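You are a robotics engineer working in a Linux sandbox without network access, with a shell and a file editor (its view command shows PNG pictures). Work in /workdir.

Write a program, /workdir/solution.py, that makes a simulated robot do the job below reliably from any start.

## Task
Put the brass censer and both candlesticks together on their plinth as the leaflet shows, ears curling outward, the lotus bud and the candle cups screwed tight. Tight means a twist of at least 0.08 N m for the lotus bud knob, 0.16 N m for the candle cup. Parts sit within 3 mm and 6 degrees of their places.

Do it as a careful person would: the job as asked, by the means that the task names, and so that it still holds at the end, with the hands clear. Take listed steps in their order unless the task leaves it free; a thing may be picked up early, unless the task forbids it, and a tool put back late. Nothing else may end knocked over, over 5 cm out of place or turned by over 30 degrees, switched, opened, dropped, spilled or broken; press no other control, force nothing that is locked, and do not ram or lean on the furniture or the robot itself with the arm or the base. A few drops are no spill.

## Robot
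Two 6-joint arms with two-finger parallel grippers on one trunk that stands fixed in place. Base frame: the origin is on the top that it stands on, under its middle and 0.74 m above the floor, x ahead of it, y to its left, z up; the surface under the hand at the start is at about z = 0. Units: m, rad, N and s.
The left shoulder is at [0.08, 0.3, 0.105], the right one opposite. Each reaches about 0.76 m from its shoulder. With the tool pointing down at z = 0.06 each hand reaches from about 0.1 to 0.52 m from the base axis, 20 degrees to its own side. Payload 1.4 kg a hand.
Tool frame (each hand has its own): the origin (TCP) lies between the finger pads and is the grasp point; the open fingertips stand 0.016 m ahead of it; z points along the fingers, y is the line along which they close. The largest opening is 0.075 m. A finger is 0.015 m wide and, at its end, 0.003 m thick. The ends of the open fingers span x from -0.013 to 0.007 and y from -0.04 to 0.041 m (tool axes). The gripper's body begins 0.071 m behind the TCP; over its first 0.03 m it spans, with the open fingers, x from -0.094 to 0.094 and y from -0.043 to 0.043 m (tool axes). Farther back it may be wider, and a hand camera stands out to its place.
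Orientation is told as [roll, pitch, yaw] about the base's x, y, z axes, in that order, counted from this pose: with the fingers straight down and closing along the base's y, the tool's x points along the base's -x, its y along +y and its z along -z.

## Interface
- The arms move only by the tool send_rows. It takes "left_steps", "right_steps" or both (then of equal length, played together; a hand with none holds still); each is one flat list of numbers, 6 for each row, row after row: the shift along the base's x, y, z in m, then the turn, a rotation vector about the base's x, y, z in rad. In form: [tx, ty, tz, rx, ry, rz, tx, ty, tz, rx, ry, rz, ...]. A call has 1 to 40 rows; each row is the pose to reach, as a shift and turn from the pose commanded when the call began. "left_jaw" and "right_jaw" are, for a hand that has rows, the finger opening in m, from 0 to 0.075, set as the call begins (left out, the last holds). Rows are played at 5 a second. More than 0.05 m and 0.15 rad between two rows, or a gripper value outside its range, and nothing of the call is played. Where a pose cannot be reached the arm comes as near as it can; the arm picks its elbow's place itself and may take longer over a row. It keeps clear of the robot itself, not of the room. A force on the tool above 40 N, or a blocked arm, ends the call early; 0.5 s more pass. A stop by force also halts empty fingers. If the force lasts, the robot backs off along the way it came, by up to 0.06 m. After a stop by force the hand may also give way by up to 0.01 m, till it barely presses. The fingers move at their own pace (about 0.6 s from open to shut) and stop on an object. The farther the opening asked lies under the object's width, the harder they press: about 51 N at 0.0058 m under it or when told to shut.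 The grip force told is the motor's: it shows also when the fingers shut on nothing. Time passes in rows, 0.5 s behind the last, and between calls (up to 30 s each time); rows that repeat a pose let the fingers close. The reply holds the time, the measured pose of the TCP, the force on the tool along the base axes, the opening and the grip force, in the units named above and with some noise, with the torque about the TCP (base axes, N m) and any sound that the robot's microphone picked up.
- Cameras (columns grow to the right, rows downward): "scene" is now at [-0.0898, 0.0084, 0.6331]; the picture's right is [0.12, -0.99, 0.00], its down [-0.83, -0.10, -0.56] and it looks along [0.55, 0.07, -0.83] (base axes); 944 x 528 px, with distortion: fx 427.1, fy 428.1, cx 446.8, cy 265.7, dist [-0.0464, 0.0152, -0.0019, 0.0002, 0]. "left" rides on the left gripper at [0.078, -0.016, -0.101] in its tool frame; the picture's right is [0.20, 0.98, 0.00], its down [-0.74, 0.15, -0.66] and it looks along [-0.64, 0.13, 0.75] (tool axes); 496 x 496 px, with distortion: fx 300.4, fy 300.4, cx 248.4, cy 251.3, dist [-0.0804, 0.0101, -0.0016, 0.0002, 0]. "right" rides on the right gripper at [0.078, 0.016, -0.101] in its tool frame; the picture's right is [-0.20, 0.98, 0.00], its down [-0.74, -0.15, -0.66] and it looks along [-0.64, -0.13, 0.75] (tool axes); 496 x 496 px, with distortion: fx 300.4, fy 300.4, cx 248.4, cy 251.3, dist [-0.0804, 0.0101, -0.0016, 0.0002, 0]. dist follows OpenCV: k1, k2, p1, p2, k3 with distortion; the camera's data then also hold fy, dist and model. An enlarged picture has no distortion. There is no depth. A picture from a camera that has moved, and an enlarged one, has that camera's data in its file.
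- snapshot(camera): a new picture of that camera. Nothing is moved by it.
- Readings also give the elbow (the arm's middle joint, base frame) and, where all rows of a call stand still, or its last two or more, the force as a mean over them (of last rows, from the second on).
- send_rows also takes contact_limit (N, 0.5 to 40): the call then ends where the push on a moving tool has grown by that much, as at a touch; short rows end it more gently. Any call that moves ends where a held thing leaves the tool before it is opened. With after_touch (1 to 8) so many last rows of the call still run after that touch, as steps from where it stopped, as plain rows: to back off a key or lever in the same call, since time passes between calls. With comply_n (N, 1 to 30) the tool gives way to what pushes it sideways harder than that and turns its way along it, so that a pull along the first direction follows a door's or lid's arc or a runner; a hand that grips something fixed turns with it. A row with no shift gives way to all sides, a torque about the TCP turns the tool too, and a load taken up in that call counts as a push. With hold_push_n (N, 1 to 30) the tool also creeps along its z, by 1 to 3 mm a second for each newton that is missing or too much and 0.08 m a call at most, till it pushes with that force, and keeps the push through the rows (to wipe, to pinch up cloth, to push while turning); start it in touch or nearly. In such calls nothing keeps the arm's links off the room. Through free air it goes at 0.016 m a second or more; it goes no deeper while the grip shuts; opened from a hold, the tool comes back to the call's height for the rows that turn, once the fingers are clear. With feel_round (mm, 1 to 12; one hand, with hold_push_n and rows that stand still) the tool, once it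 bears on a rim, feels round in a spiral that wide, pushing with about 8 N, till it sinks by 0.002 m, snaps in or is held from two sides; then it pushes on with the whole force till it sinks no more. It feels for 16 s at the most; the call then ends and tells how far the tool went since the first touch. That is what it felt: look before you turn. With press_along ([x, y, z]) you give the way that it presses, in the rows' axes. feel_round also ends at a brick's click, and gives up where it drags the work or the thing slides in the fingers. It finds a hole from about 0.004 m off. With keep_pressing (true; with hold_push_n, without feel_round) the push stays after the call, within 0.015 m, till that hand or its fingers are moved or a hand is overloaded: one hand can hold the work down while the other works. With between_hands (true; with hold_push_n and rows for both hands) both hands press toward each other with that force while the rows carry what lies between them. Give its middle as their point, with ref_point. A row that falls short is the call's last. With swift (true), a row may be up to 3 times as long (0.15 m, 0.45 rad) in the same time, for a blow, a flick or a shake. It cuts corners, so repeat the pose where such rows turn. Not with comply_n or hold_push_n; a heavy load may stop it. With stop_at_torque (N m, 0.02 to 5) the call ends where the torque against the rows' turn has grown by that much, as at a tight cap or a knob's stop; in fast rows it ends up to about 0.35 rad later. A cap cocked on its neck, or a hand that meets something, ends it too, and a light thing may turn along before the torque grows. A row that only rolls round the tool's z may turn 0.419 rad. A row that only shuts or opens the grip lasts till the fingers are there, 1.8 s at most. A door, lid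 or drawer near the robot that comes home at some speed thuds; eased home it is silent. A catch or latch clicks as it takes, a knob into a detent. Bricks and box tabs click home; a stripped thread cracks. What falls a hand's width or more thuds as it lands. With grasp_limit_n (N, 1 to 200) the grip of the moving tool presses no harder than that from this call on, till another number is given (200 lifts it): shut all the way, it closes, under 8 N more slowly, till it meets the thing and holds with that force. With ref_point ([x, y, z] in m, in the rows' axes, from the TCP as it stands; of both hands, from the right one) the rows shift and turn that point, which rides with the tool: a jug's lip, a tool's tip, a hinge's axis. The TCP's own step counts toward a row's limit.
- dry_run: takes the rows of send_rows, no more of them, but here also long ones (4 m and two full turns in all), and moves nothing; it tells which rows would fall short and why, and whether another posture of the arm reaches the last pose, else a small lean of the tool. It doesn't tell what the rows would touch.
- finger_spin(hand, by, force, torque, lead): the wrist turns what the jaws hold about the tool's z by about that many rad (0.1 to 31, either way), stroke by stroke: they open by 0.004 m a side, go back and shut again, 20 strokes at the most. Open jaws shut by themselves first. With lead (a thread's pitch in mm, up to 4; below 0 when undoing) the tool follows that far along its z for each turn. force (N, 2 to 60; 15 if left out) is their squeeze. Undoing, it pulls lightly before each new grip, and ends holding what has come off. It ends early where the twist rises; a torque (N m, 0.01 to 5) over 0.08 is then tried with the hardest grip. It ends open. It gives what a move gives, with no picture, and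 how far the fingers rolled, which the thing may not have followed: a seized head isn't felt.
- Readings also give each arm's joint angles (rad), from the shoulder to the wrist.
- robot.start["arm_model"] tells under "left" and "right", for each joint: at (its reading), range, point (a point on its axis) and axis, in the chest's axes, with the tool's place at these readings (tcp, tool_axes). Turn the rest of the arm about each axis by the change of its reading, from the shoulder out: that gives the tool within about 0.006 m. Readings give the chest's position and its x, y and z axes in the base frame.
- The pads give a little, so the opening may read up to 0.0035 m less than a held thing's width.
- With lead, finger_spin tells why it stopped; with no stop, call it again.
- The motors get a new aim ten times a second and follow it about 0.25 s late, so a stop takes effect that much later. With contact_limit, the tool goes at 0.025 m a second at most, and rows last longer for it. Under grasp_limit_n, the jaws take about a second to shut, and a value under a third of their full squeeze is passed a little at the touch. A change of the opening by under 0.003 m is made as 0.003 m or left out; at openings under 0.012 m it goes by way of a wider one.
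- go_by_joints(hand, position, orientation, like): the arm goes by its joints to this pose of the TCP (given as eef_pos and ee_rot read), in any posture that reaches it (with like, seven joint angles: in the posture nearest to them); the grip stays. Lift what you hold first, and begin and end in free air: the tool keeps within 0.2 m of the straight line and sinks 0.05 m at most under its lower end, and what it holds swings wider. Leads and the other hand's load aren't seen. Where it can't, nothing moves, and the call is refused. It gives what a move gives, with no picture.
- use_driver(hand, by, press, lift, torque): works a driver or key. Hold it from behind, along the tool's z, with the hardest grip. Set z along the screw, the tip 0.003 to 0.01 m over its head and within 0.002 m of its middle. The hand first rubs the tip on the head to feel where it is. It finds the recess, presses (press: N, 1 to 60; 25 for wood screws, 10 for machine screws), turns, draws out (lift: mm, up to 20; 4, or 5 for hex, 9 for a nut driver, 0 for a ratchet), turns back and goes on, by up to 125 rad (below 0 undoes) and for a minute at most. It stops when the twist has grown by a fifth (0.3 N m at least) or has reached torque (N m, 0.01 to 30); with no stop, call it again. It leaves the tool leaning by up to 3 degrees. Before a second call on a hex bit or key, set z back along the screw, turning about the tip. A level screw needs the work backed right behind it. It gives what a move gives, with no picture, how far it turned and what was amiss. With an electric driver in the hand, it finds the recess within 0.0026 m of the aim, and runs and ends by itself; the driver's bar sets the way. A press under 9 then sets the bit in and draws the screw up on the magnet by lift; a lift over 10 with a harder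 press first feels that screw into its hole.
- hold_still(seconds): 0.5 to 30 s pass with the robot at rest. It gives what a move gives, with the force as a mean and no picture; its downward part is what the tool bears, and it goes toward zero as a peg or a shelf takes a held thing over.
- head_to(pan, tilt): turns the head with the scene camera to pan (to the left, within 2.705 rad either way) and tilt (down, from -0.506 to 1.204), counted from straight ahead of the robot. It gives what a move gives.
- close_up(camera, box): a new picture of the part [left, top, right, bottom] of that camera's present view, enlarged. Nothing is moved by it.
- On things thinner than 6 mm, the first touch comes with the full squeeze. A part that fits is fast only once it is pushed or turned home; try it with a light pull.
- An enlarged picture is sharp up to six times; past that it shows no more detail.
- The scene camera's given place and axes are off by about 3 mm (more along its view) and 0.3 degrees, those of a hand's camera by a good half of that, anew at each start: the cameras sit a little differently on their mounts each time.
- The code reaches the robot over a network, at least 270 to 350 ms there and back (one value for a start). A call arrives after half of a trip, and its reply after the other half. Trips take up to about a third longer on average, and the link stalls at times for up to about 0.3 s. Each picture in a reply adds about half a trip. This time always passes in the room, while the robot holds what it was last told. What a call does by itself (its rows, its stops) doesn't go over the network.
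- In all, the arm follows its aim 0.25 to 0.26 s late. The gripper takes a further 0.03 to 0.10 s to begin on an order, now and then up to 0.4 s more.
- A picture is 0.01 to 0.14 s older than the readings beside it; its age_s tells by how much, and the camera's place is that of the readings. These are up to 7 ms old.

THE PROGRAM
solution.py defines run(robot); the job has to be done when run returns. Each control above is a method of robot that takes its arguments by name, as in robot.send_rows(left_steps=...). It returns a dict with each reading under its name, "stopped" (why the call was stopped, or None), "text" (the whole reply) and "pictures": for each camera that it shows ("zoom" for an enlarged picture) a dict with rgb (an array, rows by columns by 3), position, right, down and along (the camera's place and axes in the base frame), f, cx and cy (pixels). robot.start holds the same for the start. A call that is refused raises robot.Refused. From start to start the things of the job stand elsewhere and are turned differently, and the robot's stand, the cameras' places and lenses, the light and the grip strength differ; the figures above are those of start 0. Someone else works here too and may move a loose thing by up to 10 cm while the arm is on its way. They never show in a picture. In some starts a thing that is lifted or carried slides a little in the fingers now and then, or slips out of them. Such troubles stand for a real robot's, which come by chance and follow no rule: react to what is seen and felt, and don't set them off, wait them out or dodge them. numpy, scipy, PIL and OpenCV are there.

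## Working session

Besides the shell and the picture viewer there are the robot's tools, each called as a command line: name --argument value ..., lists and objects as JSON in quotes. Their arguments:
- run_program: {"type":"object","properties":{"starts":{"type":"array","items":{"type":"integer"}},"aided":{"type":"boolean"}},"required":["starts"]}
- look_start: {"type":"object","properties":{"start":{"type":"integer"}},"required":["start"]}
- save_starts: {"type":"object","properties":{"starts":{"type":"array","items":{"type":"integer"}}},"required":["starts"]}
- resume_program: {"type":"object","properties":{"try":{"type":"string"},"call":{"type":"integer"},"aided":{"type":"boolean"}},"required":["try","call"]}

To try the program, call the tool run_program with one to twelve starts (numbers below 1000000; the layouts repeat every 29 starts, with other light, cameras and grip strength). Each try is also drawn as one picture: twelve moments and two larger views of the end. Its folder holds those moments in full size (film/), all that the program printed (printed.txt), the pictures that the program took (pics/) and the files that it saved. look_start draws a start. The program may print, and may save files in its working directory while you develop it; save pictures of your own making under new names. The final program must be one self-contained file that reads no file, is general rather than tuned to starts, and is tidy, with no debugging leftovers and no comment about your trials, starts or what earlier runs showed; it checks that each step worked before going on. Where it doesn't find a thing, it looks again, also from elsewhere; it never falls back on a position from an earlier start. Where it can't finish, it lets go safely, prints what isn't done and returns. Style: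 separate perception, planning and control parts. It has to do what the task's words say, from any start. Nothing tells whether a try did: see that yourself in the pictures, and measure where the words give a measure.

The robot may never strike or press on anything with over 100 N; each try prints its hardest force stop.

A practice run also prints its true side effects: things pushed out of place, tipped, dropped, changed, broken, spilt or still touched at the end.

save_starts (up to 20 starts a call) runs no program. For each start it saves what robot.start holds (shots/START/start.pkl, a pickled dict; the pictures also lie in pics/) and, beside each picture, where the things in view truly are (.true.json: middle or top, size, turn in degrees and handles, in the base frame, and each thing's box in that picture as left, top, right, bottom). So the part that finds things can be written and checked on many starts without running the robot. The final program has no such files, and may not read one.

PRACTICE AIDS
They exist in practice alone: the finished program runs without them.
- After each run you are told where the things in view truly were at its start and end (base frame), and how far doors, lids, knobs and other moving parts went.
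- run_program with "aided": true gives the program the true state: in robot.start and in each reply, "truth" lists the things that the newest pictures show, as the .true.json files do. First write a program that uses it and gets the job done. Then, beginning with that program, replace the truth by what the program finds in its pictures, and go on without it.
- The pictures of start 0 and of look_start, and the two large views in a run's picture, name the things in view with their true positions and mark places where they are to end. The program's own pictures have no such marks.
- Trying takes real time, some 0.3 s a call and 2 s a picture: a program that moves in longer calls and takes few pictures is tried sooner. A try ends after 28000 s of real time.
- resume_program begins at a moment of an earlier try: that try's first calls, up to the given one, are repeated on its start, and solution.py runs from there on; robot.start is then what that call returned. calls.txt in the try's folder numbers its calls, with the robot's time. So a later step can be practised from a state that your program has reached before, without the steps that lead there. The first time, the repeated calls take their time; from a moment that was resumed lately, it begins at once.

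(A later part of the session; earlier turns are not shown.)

```bash
cd /workdir && cat src/56_planner.py src/75_hands.py
```

```text
# =============================================================================
# Planning: the next move
# =============================================================================

def parked(arm):
    """Joint angles with the hand out to its side, above all parts."""
    heading = 1.3 * arm.sign
    return arm.backward(tool_pose([*arm.base[:2] + 0.34 * turn(2, heading)[:2, 0], 0.27], heading, 0.7))


def best_lookout(arm, lens, mount, eye, places, weights, scene, rng):
    """The raised posture in which the head (at eye) and the hand's camera see the most weight of places.

    Returns that weight, the posture, and the middle of what the head sees.
    """
    q = rng.uniform([-2.2, -1.2, 0.8, 0, 0.3, -1.9], [2.2, 0.9, 2.9, 1.45, 2.8, 1.9], (6000, 6))
    tools = arm.forward(q)
    q = q[(abs(tools[:, 2, 3] - scene.floor() - 0.1) < 0.06) & (tools[:, 2, 2] < -0.5) & (tools[:, 0, 3] > 0)][:400]
    q = q[clearance(arm, q, WIDE_OPEN, scene.things(), floor=scene.floor()) > 0.025][:150]
    lens, choices = copy.copy(lens), [(0.0, parked(arm), places[weights.argmax()])]
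    for angles in q:
        frames = arm.true_frames(angles)
        bodies, lens.pose = robot_bodies(arm.side, frames, WIDE_OPEN), frames[6] @ mount
        by_head = weights * ~hidden(eye, places, bodies, 8 * MM)
        seen = np.maximum(0.7 * by_head, weights * well_seen(lens, places, bodies[3:])).sum()
        choices.append((seen, angles, np.average(places, 0, by_head + 1e-9)))
    return max(choices, key=lambda choice: choice[0])


class Move:
    """A part is taken with a grasp, to go to a seat; with no seat, to lie better."""

    def __init__(self, part, grasp, seat):
        self.part, self.grasp, self.seat, self.tries = part, grasp, seat, 0


class Planner:
    """Chooses which part goes next, with which hand and grasp, and by what way."""

    def __init__(self, arms, scene, rng):
        self.arms, self.scene, self.rng, self.shunned = arms, scene, rng, []

    def spot(self, shape, pose, rise, without=(), **details):
        others = {OTHER[side]: robot_bodies(side, arm.frames(parked(arm)), WIDE_OPEN)
                  for side, arm in self.arms.items()}
        return Spot(shape, pose, rise, self.scene.things(without), others, shunned=self.shunned, **details)

    def source(self, part):
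        spot = self.spot(part.shape, part.pose, 35 * MM, [part], part=part)
        spot.rise = max([spot.rise] + [body.box[:, 2].max() - part.pose[2, 3] + HOVER for body in spot.brushed])
        return spot

    def target(self, seat, without=()):
        return self.spot(seat.shape, seat.pose, seat.entry + HOVER, without, seat=seat)

    def blocks(self, part, seat):
        """Whether a loose part is in the way of what goes into a seat."""
        poses = np.array([seat.raised(height) for height in np.linspace(0, seat.entry + HOVER, 4)])
        return gaps_between([(poses, seat.shape.clusters[0], 0.0)], [part]).min() < 2 * MM

    def next_move(self, seats):
        """The first move toward filling one of the seats, which all take the same shape."""
        parts = [part for part in self.scene.loose if part.shape is seats[0].shape]
        for part in self.scene.loose:
            if blocked := [seat for seat in seats if self.blocks(part, seat)]:
                parts, seats = [part], [seat for seat in blocked if seat.shape is part.shape]
        if not parts:
            raise Trouble(f"no {seats[0].shape.name} is to be seen")
        sources, target = [self.source(part) for part in parts], functools.cache(self.target)
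        pairs = [(source, target(seat, (source.part,) * int(norm(source.pose[:2, 3] - seat.pose[:2, 3]) < 0.16)))
                 for source in sources for seat in seats]
        direct = {pair: direct_grasp(self.arms, *pair) for pair in pairs}
        cost = {(a, b): direct[a, b].cost if direct[a, b] else 20 + 5 * norm(a.pose[:3, 3] - b.pose[:3, 3])
                for a, b in pairs}

        def with_twin(pair):
            return 1.001 * cost[pair] + sum(cost[a, b] for a, b in pairs if a is not pair[0] and b.seat is not pair[1].seat)

        for source, target in sorted(pairs, key=with_twin):
            if direct[source, target]:
                return Move(source.part, direct[source, target], target.seat)
            if move := self.by_relay(source, target) or self.by_handover(source, target):
                return move
        grasps = [(grasp, source) for source in sources for arm in self.arms.values() for grasp in source.grasps(arm)]
        if not grasps:
            raise Trouble(f"no hand can get at the {parts[0].shape.name}")
        grasp, source = min(grasps, key=lambda choice: choice[0].cost + self.rng.uniform(0, 2))
        return Move(source.part, grasp, None)

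    def by_relay(self, source, target):
        """A move to a place on the table where the part stands and can be gripped anew."""
        if source.shape is EAR:
            return None
        users = [[arm for arm in self.arms.values() if np.isfinite(spot.table(arm)).any()] for spot in (source, target)]
        best = None
        for place in self.free_places(source.part, users)[:10] if all(users) else ():
            for rest in source.shape.turned(np.eye(4), 60 * DEG):
                seat = Seat(source.shape, offset=shift(*place) @ rest)
                first = direct_grasp(self.arms, source, self.target(seat, [source.part]))
                second = first and direct_grasp(self.arms, self.spot(source.shape, seat.pose, 35 * MM, [source.part]),
                                                target)
                if second:
                    first.cost += second.cost
                    if cheapest([best and best.grasp, first]) is first:
                        best = Move(source.part, first, seat)
            if best and best.grasp.cost < 8:
                break
        return best

    def by_handover(self, source, target):
        """A move that passes the part from hand to hand, once if that will do."""
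        things = self.scene.things([source.part])
        for way in self.pass_once, self.pass_twice:
            if handover := cheapest([way(source.grasps(arm), target, things) for arm in self.arms.values()]):
                return Move(source.part, handover.giving, target.seat)
        return None

    def handover(self, grip, seat):
        """The next handover that the gripped part needs to reach a seat; None if none helps."""
        case = [Grasp(grip.side, grip.hold, inverse(grip.pose))], self.target(seat), self.scene.things()
        return self.pass_once(*case) or self.pass_twice(*case)

    def pass_once(self, givings, target, things):
        """The best handover from one of a hand's grasps to one that serves at the target."""
        takings = target.grasps(self.arms[OTHER[givings[0].side]]) if givings else []
        return cheapest(handovers(self.arms, givings, takings, things, self.rng))

    def pass_twice(self, givings, target, things):
        """The best handover after which the part can be handed back in a grasp that serves at the target."""
        takings = target.grasps(self.arms[givings[0].side]) if givings else []
        if not takings:
            return None
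        between = [taking for _, taking, _ in roomy_pairs(givings, free_grasps(target.shape, OTHER[givings[0].side]), self.rng)]
        onward = handovers(self.arms, list(dict.fromkeys(between)), takings, things, self.rng)
        between = [Grasp(back.giving.side, back.giving.hold, back.giving.pose, back.cost) for back in onward]
        return cheapest(handovers(self.arms, givings, between, things, self.rng))

    def free_places(self, part, users):
        """Places on the table with room for a part, well apart; first those handy to an arm of each group."""
        places = level_grid((0.05, 0.52), (-0.7, 0.7), 0.02, 0.0).reshape(-1, 3)
        places = places[(places[:, :2] @ self.scene.table[:, :2].T + self.scene.table[:, 2]).max(1) < 0]
        room = np.min([body.shape.distance(apply(inverse(body.pose), places + 0.015 * UP))
                       for body in self.scene.things([part]) + [POST_BODY]], 0) - part.shape.high[0]
        costs = (0.03 / np.maximum(room, MM)) ** 2
        for arms in users:
            costs += np.min([((norm(places[:, :2] - arm.base[:2]) - 0.35) / 0.15) ** 4 for arm in arms], 0)
        chosen = []
        for index in np.argsort(costs):
            if room[index] > 0.012 and all(norm(places[index] - other) > 0.05 for other in chosen):
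                chosen.append(places[index])
        return chosen

    def place_to_rest(self, grip):
        """A seat on the table where the gripped part can be left."""
        shape, arm = grip.part.shape, self.arms[grip.side]
        places = self.free_places(grip.part, [[arm], [arm], [self.arms[OTHER[grip.side]]]])[:12]
        lowest = sorted(shape.rests, key=lambda rest: apply(rest, shape.centre)[2])[:2]
        for rest, place in itertools.product(lowest + [np.eye(4)] if shape is EAR else [np.eye(4)] + lowest, places):
            for pose in self.rng.permutation(shape.turned(rest, 30 * DEG)):
                seat = Seat(shape, offset=shift(*place) @ pose)
                room = gaps_between([(seat.pose[None], shape.clusters[0], 0.0)], self.scene.things())[0]
                if room > 0.01 and self.target(seat).spin_for(arm, grip):
                    return seat
        raise Trouble(f"there is no place to set the {shape.name} down")

    def stroke(self, seat, press, longest):
        spot = self.spot(seat.shape, seat.pose, 0.0, [seat.part])
        return cheapest([best_stroke(arm, spot, press, longest) for arm in self.arms.values()])


# =============================================================================
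# Control: taking, seating and screwing
# =============================================================================

class Hands:
    """The work at the parts. engaged tells which hands are at one, with the hold that each uses."""

    STAND_OFF = 0.12
    LIGHT_PRESS, FIRM_PRESS = 3.0, 16.0
    TAPS = np.array([(0, 0), (0, 0), (0.8, 0), (-0.8, 0), (0, 0.8), (0, -0.8)]) * MM

    def __init__(self, driver, scene, mover, lookout, planner):
        self.driver, self.scene, self.mover, self.lookout, self.planner = driver, scene, mover, lookout, planner
        self.engaged, self.free_height = {}, None

    def glide(self, side, pose, *arguments, **options):
        self.mover.check(side, self.driver.glide(side, pose, *arguments, **options))

    def approach(self, side, tool, jaw=None):
        """Takes a hand to a pose, and looks from a way off whether things still stand as known."""
        arm = self.driver.arms[side]
        route = self.mover.route(side, arm.solve(tool, 0.0, self.driver.payload[side]), jaw or 0.0)
        far = np.flatnonzero(norm(arm.forward(route)[:, :3, 3] - tool[:3, 3]) > self.STAND_OFF)
        pause = min(far[-1] + 1, len(route) - 1) if len(far) else 0
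        if pause:
            self.mover.follow(side, route[:pause], jaw and min(jaw, self.driver.width(side)))
        if self.lookout.review(side, tool[:3, 3]):
            raise Trouble("things have been moved")
        self.mover.follow(side, route[pause:], jaw)

    def enter(self, grasp, tool):
        """Brings the open fingers around a part from in front of it."""
        side = grasp.side
        if norm(apply(inverse(tool), self.driver.pose(side)[:3, 3])[:2]) > 5 * MM:
            self.glide(side, self.mover.backed_off(side, tool))
        self.engaged[side] = grasp.hold
        self.glide(side, tool @ shift(z=-12 * MM))
        self.glide(side, tool, 0.006)

    def check_width(self, side, hold, name):
        log("  shut", self.driver.width(side), self.driver.readings[side + "_gripper_force"])  #D
        if abs(self.driver.width(side) + MM - hold.width) > 4.5 * MM:
            raise Trouble(f"the fingers have not shut on the {name}")

    def shut_on(self, part, grasp):
        """Grips a measured part; returns the grip."""
        side, tool = grasp.side, part.pose @ grasp.pose
        self.enter(grasp, tool)
        log("  at grasp", mm(difference(self.driver.pose(side), tool)))  #D
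        pose = inverse(self.driver.pose(side)) @ part.pose
        self.mover.check(side, self.driver.set_jaw(side, 0.0))
        self.check_width(side, grasp.hold, part.shape.name)
        pose[1, 3] -= apply(pose, grasp.hold.point)[1]
        self.driver.load_point[side] = apply(pose, part.shape.centre)
        return Grip(side, part, grasp.hold, pose)

    def open_and_leave(self, side):
        """Takes all force off a part, opens the fingers, and backs off along them."""
        here, hold = self.driver.pose(side), self.engaged.pop(side)
        self.driver.trim[side] = np.zeros(6)
        self.driver.glide(side, here, learn=False, payload=0.0)
        self.driver.set_jaw(side, hold.opening)
        self.glide(side, self.mover.backed_off(side, here), learn=False)

    def get_clear(self):
        """Takes the hands away from the parts that they are at; a gripped part is lifted free."""
        for side in list(self.engaged):
            if self.mover.grip(side):
                here = self.driver.pose(side)
                del self.engaged[side]
                self.glide(side, shift(z=max(self.free_height - here[2, 3], 0)) @ here, 0.006,
                           payload=self.scene.grip.part.shape.mass)
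            else:
                self.open_and_leave(side)

    def take(self, move):
        """Picks a loose part up."""
        part, grasp, side = move.part, move.grasp, move.grasp.side
        self.mover.park(OTHER[side])
        self.approach(side, self.mover.backed_off(side, part.pose @ grasp.pose), grasp.hold.opening)
        self.lookout.locate(part, side)
        spot, tool = self.planner.source(part), part.pose @ grasp.pose
        if not np.isfinite(spot.costs(self.driver.arms[side], grasp.hold, tool[None], strict=0.4)[0]):
            raise Trouble(f"the {part.shape.name} needs another grasp")
        self.planner.shunned.append(tool)
        if not self.driver.can_reach(side, [tool, shift(z=spot.rise) @ tool]):
            raise Trouble(f"the {side} hand does not get at the {part.shape.name} this way")
        grip = self.shut_on(part, grasp)
        self.scene.forget(part)
        self.scene.grip, self.free_height = grip, tool[2, 3] + spot.rise
        self.glide(side, shift(z=spot.rise) @ tool, 0.008, payload=part.shape.mass)
        del self.engaged[side]
        self.planner.shunned.pop()
        log("  lifted", mm(difference(self.driver.pose(side), shift(z=spot.rise) @ tool)), self.driver.width(side))  #D
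        self.lookout.measure_grip()
        log("  centre", side, (apply(grip.pose, grasp.hold.point) / MM).round(1))  #D

    def hand_over(self, handover):
        """Passes the gripped part to the other hand."""
        giver, taking, part = self.scene.grip.side, handover.taking, self.scene.grip.part
        self.mover.park(taking.side)
        self.mover.travel(giver, self.driver.arms[giver].solve(handover.tool))
        self.lookout.measure_grip()
        before = self.driver.arms[taking.side].solve(part.pose @ taking.pose @ shift(z=-BACK_OFF))
        self.mover.travel(taking.side, before, taking.hold.opening)
        probe = self.lookout.sight_offered(taking.side)
        grip = self.shut_on(probe, taking)
        self.engaged[giver], grip.part = self.scene.grip.hold, part
        self.scene.grip = grip
        del self.engaged[taking.side]
        self.glide(taking.side, self.driver.pose(taking.side), learn=False, payload=part.shape.mass)
        self.open_and_leave(giver)
        self.mover.park(giver)
        self.lookout.measure_grip()

    def put(self, seat, spin, sweep):
        """Brings the gripped part to a seat, lowers it home, and lets it go."""
        grip, side = self.scene.grip, self.scene.grip.side
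        arm = self.driver.arms[side]

        def tool(height, aside=(0, 0)):
            return seat.raised(height) @ shift(*aside) @ turn(2, spin) @ inverse(grip.pose)

        arrivals = np.array([tool(seat.entry + height) for height in (26 * MM, 20 * MM, 14 * MM, HOVER)])
        self.mover.park(OTHER[side])
        q = arm.solve(arrivals)
        roomy = (arm.margin(q) > JOINT_MARGIN) & (self.mover.gaps(side, np.nan_to_num(q)) > LEAST_GAP)
        self.approach(side, arrivals[np.argmax(roomy) if roomy.any() else -1])
        self.lookout.measure_grip(seat if seat.base else None)
        if not np.isfinite(self.planner.target(seat).costs(arm, grip.hold, tool(0)[None], strict=0.2)[0]):
            raise Trouble(f"the {seat.shape.name} has shifted in the fingers")
        self.engaged[side], self.free_height = grip.hold, tool(seat.entry + HOVER)[2, 3]
        for aside in self.TAPS:
            if seat.base:
                self.line_up(seat, functools.partial(tool, aside=aside))
            if self.lower(seat, functools.partial(tool, aside=aside)):
                break
            self.glide(side, tool(seat.entry + 5 * MM), 0.006, learn=False, payload=seat.shape.mass)
        else:
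            raise Trouble(f"the {seat.shape.name} does not go into its seat")
        grip.part.pose = self.driver.pose(side) @ grip.pose
        self.scene.fill(seat, grip.part)
        seat.tight = False
        if seat.twist:
            self.turn(seat, Grasp(side, grip.hold, inverse(grip.pose)), spin, spin - sweep, self.LIGHT_PRESS)
        self.open_and_leave(side)
        if seat.base:
            self.lookout.inspect(seat, [side])
        else:
            self.lookout.locate(grip.part, side)

    def line_up(self, seat, tool):
        """Holds the gripped part just over its seat, until the pictures show it in line."""
        grip, side = self.scene.grip, self.scene.grip.side

        def miss():
            return difference(self.driver.pose(side) @ grip.pose, tool(seat.entry) @ grip.pose)

        self.glide(side, tool(seat.entry + 6 * MM), 0.004)
        for _ in range(4):
            for height in (4 * MM, 2.5 * MM, 2.5 * MM, 2.5 * MM, 2.5 * MM):
                if miss()[2] < 4.5 * MM and norm(miss()[:2]) < 0.6 * MM:
                    break
                self.glide(side, tool(seat.entry + height), 0.004)
                log("   settle", mm(miss()))  #D
            self.lookout.measure_grip(seat)
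            log("  miss", mm(miss()), self.driver.width(side))  #D
            if norm(miss()[:2]) < 0.8 * MM and norm(miss()[3:]) < 1.5 * DEG:
                return

    def lower(self, seat, tool):
        """Lowers the gripped part. Returns whether it went home."""
        grip, side = self.scene.grip, self.scene.grip.side
        home = THREAD * (seat.twist > 0)

        def height():
            return (self.driver.pose(side) @ grip.pose)[2, 3] - seat.pose[2, 3]

        for stage in np.arange(seat.entry - 7 * MM, 5 * MM, -30 * MM):
            self.glide(side, tool(stage), 0.003 if stage > seat.entry - 0.01 else 0.006, learn=False)
            log("  down", round(stage / MM), mm(difference(self.driver.pose(side), tool(stage))))  #D
            if height() > stage + 4.5 * MM:
                return False
        self.glide(side, tool(home - 2 * MM), 0.004, learn=False, payload=-0.1, late=True)
        log("  home", mm(difference(self.driver.pose(side), tool(home))), self.driver.readings[side + "_wrist_force"])  #D
        return height() < home + 2.5 * MM or not seat.base

    def stroke_poses(self, seat, grasp, azimuths):
        return seat.raised(seat.error(seat.part)[1]) @ turn(2, azimuths) @ grasp.pose

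    def turn(self, seat, grasp, begin, end, press, limit=None):
        """Shuts on a screwed part and turns it clockwise, pressing down.

        With a limit (N m) the turn ends where the twist reaches it. Returns whether it did.
        """
        side, load = grasp.side, -press / GRAVITY
        self.driver.load_point[side] = apply(inverse(grasp.pose), grasp.hold.point)
        start = self.stroke_poses(seat, grasp, np.full(6, begin))
        loads = np.interp(range(6), (2, 5), (self.driver.payload[side], load))
        self.mover.check(side, self.driver.trace(side, start, loads, jaw=0.0))
        self.check_width(side, grasp.hold, seat.shape.name)
        azimuths = np.linspace(begin, end, int((begin - end) / (0.05 if limit else 0.125)) + 2)[1:]
        stopped = self.driver.trace(side, self.stroke_poses(seat, grasp, azimuths), stop_at_torque=limit or 0.7)
        local = inverse(seat.pose) @ self.driver.pose(side) @ inverse(grasp.pose)
        log("  turn", press, limit, round(begin / DEG), round(end / DEG), round(wrap(yaw_of(local) - end) / DEG), (local[:3, 3] / MM).round(1), round(lean_of(local) / DEG, 1), stopped, self.driver.readings[side + "_wrist_force"], self.driver.readings[side + "_moment"], self.driver.width(side))  #D
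        turned = wrap(begin - yaw_of(local))
        sunk = min(max(turned, 0) / (2 * np.pi) * PITCH, max(seat.error(seat.part)[1], 0))
        seat.part.pose = seat.part.pose @ shift(z=-sunk)
        if stopped and not (limit and "torque" in stopped):
            self.mover.check(side, stopped)
        return bool(stopped) and turned < 25 * DEG

    def come_round(self, seat, stroke, azimuth):
        """Lets a screwed part go, and takes the open hand around it to an azimuth."""
        grasp, side = stroke.grasp, stroke.grasp.side
        middle = (stroke.begin + stroke.end) / 2
        now = middle + wrap(yaw_of(inverse(seat.pose) @ self.driver.pose(side) @ inverse(grasp.pose)) - middle)
        if self.driver.payload[side]:
            loads = np.linspace(self.driver.payload[side], 0, 3)[1:]
            self.mover.check(side, self.driver.trace(side, self.stroke_poses(seat, grasp, np.full(2, now)), loads))
        azimuths = np.r_[[now] * 3, np.linspace(now, azimuth, int(abs(azimuth - now) / 0.13) + 2)[1:], azimuth]
        self.mover.check(side, self.driver.trace(side, self.stroke_poses(seat, grasp, azimuths), jaw=grasp.hold.opening))

    def engage(self, seat, press, longest):
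        """Brings open fingers around a screwed part. Returns the stroke that they are to make."""
        stroke = self.planner.stroke(seat, press, longest)
        if stroke is None:
            raise Trouble(f"no hand can turn the {seat.shape.name}")
        grasp, side = stroke.grasp, stroke.grasp.side
        log("STROKE", side, press, round(np.arccos(-grasp.pose[2, 2]) / DEG), (np.array([stroke.entry, stroke.begin, stroke.end]) / DEG).round(), round(stroke.cost, 1))  #D
        self.mover.park(OTHER[side])
        self.approach(side, self.mover.backed_off(side, self.stroke_poses(seat, grasp, stroke.entry)), grasp.hold.opening)
        self.lookout.inspect(seat, [side])
        tool = self.stroke_poses(seat, grasp, stroke.entry)
        self.planner.shunned.append(tool)
        self.enter(grasp, tool)
        return stroke

    def disengage(self, seat, stroke):
        self.come_round(seat, stroke, stroke.entry)
        self.open_and_leave(stroke.grasp.side)
        self.planner.shunned.pop()

    def run_down(self, seat):
        """Screws a part down lightly, until it is seen to sit on its base."""
        stroke = self.engage(seat, self.LIGHT_PRESS, 10)
        each, idle = (stroke.begin - stroke.end) / (2 * np.pi) * PITCH, 0
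        while (height := seat.error(seat.part)[1]) > 0.5 * MM and idle < 2:
            count = int(min(6, np.ceil(height / each)))
            for _ in range(count):
                self.come_round(seat, stroke, stroke.begin)
                self.turn(seat, stroke.grasp, stroke.begin, stroke.end, self.LIGHT_PRESS * (1 + idle))
            self.come_round(seat, stroke, stroke.entry)
            self.lookout.inspect(seat, [stroke.grasp.side])
            idle += height - seat.error(seat.part)[1] < 0.3 * count * each
        self.disengage(seat, stroke)
        if height > THREAD - MM:
            self.scene.fill(Seat(seat.shape), seat.part)
        if height > 1.5 * MM:
            raise Trouble(f"the {seat.shape.name} does not screw down")

    def tighten(self, seat):
        """Screws a part home, pressing so that what it sits on bears the twist, until that is felt twice."""
        if seat.error(seat.part)[1] > 0.8 * MM:
            self.run_down(seat)
        stroke, felt = self.engage(seat, self.FIRM_PRESS, 5), 0
        for _ in range(12):
            self.come_round(seat, stroke, stroke.begin)
            held = self.turn(seat, stroke.grasp, stroke.begin, stroke.end, self.FIRM_PRESS, 1.3 * seat.twist)
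            felt = felt + 1 if held else 0
            if felt == 2:
                self.come_round(seat, stroke, stroke.begin)
                self.turn(seat, stroke.grasp, stroke.begin, stroke.end, self.FIRM_PRESS, 2.2 * seat.twist)
                break
        self.disengage(seat, stroke)
        self.lookout.inspect(seat, [stroke.grasp.side])
        seat.tight = felt == 2 and seat.error(seat.part)[1] < 1.2 * MM
        if not seat.tight:
            raise Trouble(f"the {seat.shape.name} is not felt to be tight")
```

```bash
cd /workdir && cat src/60_drive.py src/23_scene.py
```

```text
# =============================================================================
# Control: talking to the robot
# =============================================================================

def line_between(start, end, speed):
    """Poses along a straight way, about speed (m) apart; the last step is a short one."""
    step = difference(end, start)
    count = int(max(norm(step[:3]) / speed, norm(step[3:]) / min(6 * speed, 0.1))) + 1
    shares = np.r_[(np.arange(count) + 0.6) / count, 1.0]
    return np.array([nudge(start, share * step) for share in shares])


def step_sizes(poses):
    """Length and angle of each step in a row of poses."""
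    spins = Rotation.from_matrix(poses[1:, :3, :3] @ np.swapaxes(poses[:-1, :3, :3], 1, 2))
    return norm(np.diff(poses[:, :3, 3], axis=0)), spins.magnitude()


class Driver:
    """Keeps the robot's readings and commands, moves its hands, and takes its pictures.

    A hand's payload is what its motors' aims are set to bear, in kg; a negative one presses down.
    Its trim is added to the aims, and its correction to the calibrated pose; both are learnt on the spot.
    """

    BACKLASH = 0.0026
    FRICTION = np.array([3, 4, 4, 4, 3, 3]) * 1e-3
    FRESH_DOUBT, DRIFT = spread(1.1, 1.1, 1.1, 0.2, 0.2, 0.2), spread(0.4, 0.4, 0.4, 0.06, 0.06, 0.06)

    def __init__(self, robot):
        self.robot = robot
        self.rig = Rig(robot.start)
        self.arms = self.rig.arms
        self.readings = robot.start
        self.q = {side: self.read_angles(side) for side in SIDES}
        self.command = dict(self.q)
        self.lag = dict.fromkeys(SIDES, 0.0)
        self.payload = dict.fromkeys(SIDES, 0.0)
        self.load_point = {side: np.zeros(3) for side in SIDES}
        self.trim, self.trim_doubt, self.correction, self.doubt = {}, {}, {}, {}
        for side in SIDES:
            self.start_afresh(side)
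        self.lenses = dict(robot.start["pictures"])

    def start_afresh(self, side):
        self.trim[side], self.trim_doubt[side] = np.zeros(6), 1.0
        self.correction[side], self.doubt[side] = np.eye(4), self.FRESH_DOUBT

    def adopt(self, views):
        """Corrects the hands' poses by their cameras' fitted ones."""
        for view in views:
            if view.camera != "scene":
                self.correction[view.camera] = view.pose @ inverse(self.rig.camera_pose(view, self.payload[view.camera]))
                self.doubt[view.camera] = view.doubt

    def read_angles(self, side):
        spin = Rotation.from_euler("xyz", self.readings[side + "_ee_rot"]).as_matrix()
        q = self.arms[side].backward(make_pose(spin, self.readings[side + "_eef_pos"]) @ FINGERS_DOWN)
        return np.delete(self.readings[side + "_joint angles"], 2) if np.isnan(q).any() else q

    def frames(self, side):
        """Where the arm's joints and its tool truly are."""
        return self.correction[side] @ self.arms[side].true_frames(self.q[side], self.lag[side], self.payload[side])

    def pose(self, side):
        return self.frames(side)[6]

    def width(self, side):
        return self.readings[side + "_width"]

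    def call(self, name, passed=None, **arguments):
        try:
            reply = getattr(self.robot, name)(**arguments)
        except self.robot.Refused as refusal:
            raise Trouble(f"the robot refused {name}: {refusal}") from refusal
        if "left_eef_pos" in reply:
            self.readings = reply
            for side in SIDES:
                self.note_angles(side, self.read_angles(side), (passed or {}).get(side, []))
        return reply

    def note_angles(self, side, q, passed=()):
        """Keeps new motor angles, and follows the first joint through its backlash."""
        turns = [angle for angle in passed if abs(angle - q[0]) > 0.02]
        for step in np.diff([self.q[side][0], *turns, q[0]]):
            self.lag[side] = float(np.clip(self.lag[side] - step / self.BACKLASH, -1, 1))
        self.q[side] = q

    def play(self, side, path, jaw=None, **options):
        """Plays rows of motor aims. Returns why they were stopped, if they were."""
        arm, corners = self.arms[side], np.r_[[self.command[side]], path]
        lengths, angles = step_sizes(arm.forward(corners))
        counts = np.maximum(lengths / 0.044, angles / 0.138).astype(int) + 1
        path = np.concatenate([np.linspace(a, b, n + 1)[1:] for a, b, n in zip(corners, corners[1:], counts)])
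        if jaw is not None:
            options[side + "_jaw"] = float(jaw)
        for rows in np.array_split(path, range(40, len(path), 40)):
            origin = arm.forward(self.command[side])
            options[side + "_steps"] = np.ravel([difference(pose, origin) for pose in arm.forward(rows)]).tolist()
            reply = self.call("send_rows", {side: rows[:, 0]}, **options)
            self.command[side] = rows[-1]
            stopped = reply["stopped"] or ("out of reach" if "out of reach" in reply["text"] else None)
            if stopped:
                self.relax(side)
                return stopped
        return None

    def relax(self, side):
        """Sets the robot's command, and the one kept here, to where the arm is."""
        self.payload[side], self.trim[side] = max(self.payload[side], 0.0), np.zeros(6)
        limits = JOINT_RANGE + [0.01, -0.01]
        self.command[side] = np.clip(self.q[side] + self.bearing(side, self.q[side]), *limits.T)
        pose = self.arms[side].forward(self.command[side])
        angles = Rotation.from_matrix((pose @ FINGERS_DOWN)[:3, :3]).as_euler("xyz")
        with contextlib.suppress(Trouble):
            self.call("go_by_joints", hand=side, position=pose[:3, 3].tolist(), orientation=angles.tolist(),
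                      like=np.insert(self.command[side], 2, 0).tolist())

    def bearing(self, side, q, payload=None):
        """The lead of the motors' aims that bears a payload."""
        payload = self.payload[side] if payload is None else payload
        return self.arms[side].lead(q, self.load_point[side], np.multiply.outer(payload, GRAVITY * UP))

    def swing(self, side, waypoints, speed=0.035, jaw=None):
        """Takes the arm along a polyline of joint angles, easing in and out."""
        corners = np.r_[[self.q[side]], np.reshape(waypoints, (-1, 6))]
        dense = np.concatenate([np.linspace(a, b, 12, endpoint=False) for a, b in zip(corners, corners[1:])]
                               + [corners[-1:]])
        lengths, angles = step_sizes(self.arms[side].forward(dense))
        cost = np.r_[0, np.cumsum(np.maximum(lengths / speed, angles / 0.125) + 1e-9)]
        ramp = 0.35 * np.arange(1.0, np.ceil(cost[-1]) + 3)
        pace = np.minimum(1, np.minimum(ramp, ramp[::-1]))
        q = np.array([np.interp(np.cumsum(pace) / pace.sum() * cost[-1], cost, column) for column in dense.T]).T
        self.start_afresh(side)
        return self.play(side, q + self.bearing(side, q), jaw)

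    def trace(self, side, poses, payloads=None, learn=False, **options):
        """Takes the tool through true poses, making up for load, friction and backlash.

        With learn, the miss at the end goes into a running mean that trims later moves.
        """
        arm = self.arms[side]
        payloads = np.broadcast_to(self.payload[side] if payloads is None else payloads, len(poses))
        last, *q = arm.solve(inverse(self.correction[side]) @ np.r_[[self.pose(side)], poses], 0.0,
                             np.r_[self.payload[side], payloads])
        if (arm.margin(np.array(q)) < -0.03).any():
            raise Trouble(f"the {side} arm cannot follow its way")
        senses = [np.zeros(6)]
        for angles in q:
            moved = np.clip(np.nan_to_num(angles - last) / 0.002, -1, 1)
            senses.append(np.clip(senses[-1] + 2 * moved * (abs(moved) > 0.4), -1, 1))
            last = np.where(abs(moved) <= 0.4, last, angles)
        senses, q = np.array(senses[1:]), np.array(q)
        q[:, 0] += arm.errors[48] * (senses[:, 0] - self.lag[side] * (1 - abs(senses[:, 0])))
        self.trim_doubt[side] += 0.06 + 5 * abs(payloads[-1] - self.payload[side])
        self.payload[side] = float(payloads[-1])
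        self.doubt[side] = self.doubt[side] + self.DRIFT * min(1, 0.3 + 30 * norm(poses[-1, :3, 3] - self.pose(side)[:3, 3]))
        stopped = self.play(side, q + self.bearing(side, q, payloads) + self.trim[side] + senses * self.FRICTION,
                            **options)
        if learn and not stopped:
            self.trim_doubt[side] /= 1 + self.trim_doubt[side]
            self.trim[side] = self.trim[side] + self.trim_doubt[side] * (q[-1] - self.q[side])
        return stopped

    def glide(self, side, pose, speed=0.012, learn=True, payload=None, late=False, **options):
        """Takes the tool straight to a true pose, by speed (m) a row at most.

        A new payload is taken up in the first rows, or with late in the last ones.
        """
        poses, old = line_between(self.pose(side), pose, speed), self.payload[side]
        ramp = (len(poses) - 2, len(poses)) if late else (0, min(3, len(poses)))
        payloads = np.interp(np.arange(len(poses)) + 1, ramp, (old, old if payload is None else payload))
        return self.trace(side, poses, payloads, learn, **options)

    def can_reach(self, side, poses):
        """Whether the robot itself finds that it can take the tool through true poses."""
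        arm = self.arms[side]
        q = arm.solve(np.array(poses))
        if (arm.margin(q) < 0).any():
            return False
        rows = [difference(pose, arm.forward(self.command[side])) for pose in arm.forward(q + self.bearing(side, q))]
        return "fall short" not in self.call("dry_run", **{side + "_steps": np.ravel(rows).tolist()})["text"]

    def set_jaw(self, side, width):
        return self.play(side, np.tile(self.command[side], (4, 1)), width)

    def turn_head(self, pan, tilt):
        self.call("head_to", pan=float(pan), tilt=float(tilt))
        return self.snapshot("scene")

    def snapshot(self, camera):
        self.lenses[camera] = self.call("snapshot", camera=camera)["pictures"][camera]
        return self.view_of(self.lenses[camera], camera)

    def view_of(self, picture, camera):
        view = self.rig.view(picture, camera, self.lag.get(camera, 0.0), self.payload.get(camera, 0.0))
        if camera != "scene":
            self.note_angles(camera, view.q)
            view.pose, view.doubt = self.correction[camera] @ view.pose, self.doubt[camera]
        return view

    def wide_view(self, camera):
        """The camera's lens at its present pose, to work out what it would show."""
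        view = self.rig.view(self.lenses[camera], camera)
        if camera != "scene":
            view.pose = self.pose(camera) @ self.rig.mounts[camera]
        return view

    def close_up(self, camera, points, border=0.012):
        """An enlarged picture of points with a border (m) around them; None if they are out of view."""
        wide = self.wide_view(camera)
        pixels = wide.pixels(points)
        pixels = pixels[wide.inside(pixels, -40)]
        if not len(pixels):
            return None
        pad = border * wide.scale_at(np.mean(points, 0))
        low, high = pixels.min(0) - pad, pixels.max(0) + pad
        half = np.minimum(np.maximum((high - low) / 2, wide.size.min() / 12), wide.size / 2)
        middle = np.clip((low + high) / 2, half, wide.size - half)
        box = np.round(np.r_[middle - half, middle + half]).astype(int).tolist()
        return self.view_of(self.call("close_up", camera=camera, box=box)["pictures"]["zoom"], camera)


class Mover:
    """Takes the arms through free air."""

    def __init__(self, driver, scene, rng):
        self.driver, self.scene, self.rng = driver, scene, rng

    def grip(self, side):
        return self.scene.grip if self.scene.grip and self.scene.grip.side == side else None

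    def bodies(self, side):
        """An arm as it stands, with the part in its hand."""
        frames, grip = self.driver.frames(side), self.grip(side)
        if grip:
            grip.part.pose = frames[6] @ grip.pose
        return robot_bodies(side, frames, self.driver.width(side)) + ([grip.part] if grip else [])

    def obstacles(self, side):
        return self.scene.things() + self.bodies(OTHER[side])

    def gaps(self, side, q):
        return clearance(self.driver.arms[side], q, self.driver.width(side), self.obstacles(side), self.grip(side))

    def backed_off(self, side, tool):
        """A pose back along the fingers from a tool pose, as far as the joints and the things around allow."""
        arm, shares = self.driver.arms[side], np.array([1, 0.75, 0.5, 0.25, 0])
        ways = tool @ np.array([shift(z=-share * BACK_OFF) for share in shares])
        q = arm.solve(ways)
        roomy = (arm.margin(q) > JOINT_MARGIN) & (self.gaps(side, np.nan_to_num(q)) > 0)
        return ways[np.argmax(4 * (arm.margin(q) > 0) + 2 * (shares >= 0.5) + roomy)]

    def route(self, side, goal, jaw=0.0):
        """Postures, close together, along a clear way to a goal."""
        start = self.driver.q[side]
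        if np.isnan(goal).any():
            raise Trouble(f"the {side} arm does not reach there")
        corners = Router(self.driver.arms[side], start, goal, max(jaw, self.driver.width(side)), self.obstacles(side),
                         self.grip(side), self.scene.floor()).route(self.rng)
        if corners is None:
            self.back_out(side)
            raise Trouble(f"the {side} arm has no clear way")
        return np.concatenate([np.linspace(a, b, 11)[1:] for a, b in zip([start, *corners], corners)])

    def follow(self, side, route, jaw=None):
        grip = self.grip(side)
        self.check(side, self.driver.swing(side, route, 0.028 if grip else 0.038, jaw))

    def check(self, side, stopped=None):
        """Raises Trouble if the part has left the hand, or the move was stopped."""
        grip = self.grip(side)
        if grip and (self.driver.width(side) < 0.35 * grip.hold.width or "left the tool" in str(stopped)):
            self.scene.forget(grip.part)
            self.driver.payload[side] = 0.0
            raise Trouble(f"the {grip.part.shape.name} slipped out of the fingers")
        if stopped:
            raise Trouble(f"the {side} arm was stopped: {stopped}")

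    def back_out(self, side):
        """Frees an arm that stands too close to something, by a short way up and back."""
        q = self.driver.q[side][None]
        postures = waypoints_near(self.driver.arms[side], q, 60, self.rng)
        if self.gaps(side, q)[0] < LEAST_GAP / 2 and len(postures):
            gaps = sum(share * self.gaps(side, q + share * (postures - q)) for share in (0.25, 0.5, 1))
            self.follow(side, postures[gaps.argmax()])

    def travel(self, side, goal, jaw=None):
        if abs(self.driver.q[side] - goal).max() > 0.03:
            self.follow(side, self.route(side, goal, jaw or 0.0), jaw)

    def rise(self, side):
        """Takes a hand up above all parts by a short way."""
        arm, q = self.driver.arms[side], self.driver.q[side]
        if self.driver.pose(side)[2, 3] > 0.21:
            return
        postures = waypoints_between(arm, np.array([q, q]), 200, 0.7, self.rng)
        postures = postures[(arm.forward(postures)[:, 2, 3] > 0.22) & (self.gaps(side, postures) > 0.02)]
        if len(postures):
            self.travel(side, postures[norm((postures - q) * JOINT_WEIGHTS).argmin()])

    def park(self, side):
        if self.scene.missing():
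            self.rise(side)
        self.travel(side, parked(self.driver.arms[side]))


# =============================================================================
# Models: the state of the work
# =============================================================================

class Body:
    """A shape at a pose, with the covariance of that pose; for a body in a hand, of its pose in that hand."""

    hand = None

    def __init__(self, shape, pose, doubt=None):
        self.shape, self.pose, self.doubt = shape, pose, doubt
        self.shown = self.support = self.evidence = 0.0

    @property
    def middle(self):
        return apply(self.pose, self.shape.middle)

    @property
    def box(self):
        return apply(self.pose, self.shape.box)


class Seat:
    """A place for a part: on the part in a base seat, or with no base on the table.

    entry is how far the part goes into or onto its base. twist (N m) is how tight it is screwed.
    """

    def __init__(self, shape, base=None, offset=np.eye(4), entry=0.0, twist=0.0):
        self.shape, self.base, self.offset, self.entry, self.twist = shape, base, offset, entry, twist
        self.part, self.tight = None, False

    @property
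    def pose(self):
        return self.raised(0.0)

    def raised(self, height):
        return (self.base.part.pose if self.base else np.eye(4)) @ shift(z=height) @ self.offset

    @property
    def done(self):
        return self.part is not None and (self.tight or not self.twist)

    def rests_on(self, other):
        return self is other or (self.base is not None and self.base.rests_on(other))

    def error(self, part):
        """How far a part is from this seat: sideways, in height, and in angle."""
        local = inverse(self.pose) @ part.pose
        period = self.shape.period
        yaw = abs((yaw_of(local) + period / 2) % period - period / 2) if period else 0.0
        return norm(local[:2, 3]), local[2, 3], max(lean_of(local), yaw)

    def takes(self, part):
        """Whether a part sits here; a screwed one may still be at the start of its thread."""
        aside, height, angle = self.error(part)
        upright = lean_of(part.pose) < (2.2 if self.base.shape is PLINTH else 5) * DEG
        return aside < 5 * MM and -3 * MM < height < 2.2 * MM + THREAD * (self.twist > 0) and angle < 6 * DEG and upright


def leaflet_steps(plinth):
    """The seats of the finished set, in the steps that the leaflet shows."""
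    feet = [Seat(FOOT, plinth, shift(sign * RING_OFFSET, 0, PLINTH_TOP), 5 * MM) for sign in (-1, 1)]
    stand = Seat(STAND, plinth, shift(z=PLINTH_TOP), 5 * MM)
    bowl = Seat(BOWL, stand, shift(z=45 * MM), 10 * MM)
    lid = Seat(LID, bowl, shift(z=68 * MM), 7 * MM)
    knob = Seat(KNOB, lid, shift(z=35 * MM), 8 * MM, twist=0.08)
    ears = [Seat(EAR, bowl, turn(2, side) @ shift(SOCKET_OFFSET, 0, 29.5 * MM), 22 * MM) for side in (0, np.pi)]
    on_rods = [[Seat(shape, foot, shift(z=height * MM), FOOT.high[2] - height * MM, twist) for foot in feet]
               for shape, height, twist in ((STEM, 35.7, 0), (PAN, 85.7, 0), (NECK, 101.7, 0), (CUP, 139.7, 0.16))]
    return [[stand], feet, [bowl], [lid], [knob], ears] + on_rods


class Grip:
    """A part in one hand: the hold that it is gripped by, and its pose in the tool's frame.

    anchor is that pose as it was first measured, or after the part last slid.
    """

    anchor = None

    def __init__(self, side, part, hold, pose):
        self.side, self.part, self.hold, self.pose = side, part, hold, pose


class Scene:
    """What is known of the things on the table."""

    def __init__(self):
        self.plinth = Seat(PLINTH)
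        self.steps = leaflet_steps(self.plinth)
        self.seats = sum(self.steps, [])
        self.loose, self.fixtures, self.grip = [], [], None
        self.table = None

    def note_table(self):
        """Takes the area between the things found and the robot's stand as sure to be table."""
        points = [body.middle[:2] for body in self.things()] + [(0, 0.3), (0, -0.3)]
        self.table = ConvexHull(points).equations

    def parts(self):
        """All parts that are known, wherever they are."""
        return self.loose + [seat.part for seat in self.seats if seat.part] + ([self.grip.part] if self.grip else [])

    def things(self, without=()):
        """Everything known that stands on the table."""
        bodies = self.loose + self.fixtures + [seat.part for seat in [self.plinth] + self.seats if seat.part]
        return [body for body in bodies if body not in without]

    def shortage(self, shape):
        return sum(seat.shape is shape for seat in self.seats) - sum(part.shape is shape for part in self.parts())

    def missing(self):
        return [shape for shape in PARTS if self.shortage(shape) > 0]

    def floor(self):
        """How high a hand has to stay for parts whose places are not known."""
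        return max((shape.high[2] for shape in self.missing()), default=0.0)

    def pending(self):
        """The unfinished seats of the first unfinished step."""
        steps = ([seat for seat in step if not seat.done] for step in self.steps)
        return next((step for step in steps if step), [])

    def stack(self, base):
        """The parts in a seat and on top of it."""
        return [seat.part for seat in [self.plinth] + self.seats if seat.part and seat.rests_on(base)]

    def carry(self, seat, change):
        """Moves a seat's part by a change in the base frame, with the censer or candlestick that it belongs to."""
        root = seat
        while root.base not in (None, self.plinth):
            root = root.base
        for part in self.stack(root):
            part.pose = nudge(part.pose, difference(change @ part.pose, part.pose))

    def fill(self, seat, part):
        """Notes that a part sits in a seat."""
        self.forget(part)
        if seat.base is None:
            self.loose.append(part)
            return
        local = inverse(seat.pose) @ part.pose
        play = local[:2, 3] * (seat.base is self.plinth)
        seat.part, part.pose = part, seat.pose @ standing(*play, max(local[2, 3], 0) * (seat.twist > 0), yaw_of(local))

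    def forget(self, part):
        """Notes that a part, and all that sat on it, is no longer where it was."""
        self.loose = [body for body in self.loose if body is not part]
        if self.grip and self.grip.part is part:
            self.grip = None
        for base in [seat for seat in self.seats if seat.part is part]:
            for seat in self.seats:
                if seat.rests_on(base):
                    seat.part = None
```

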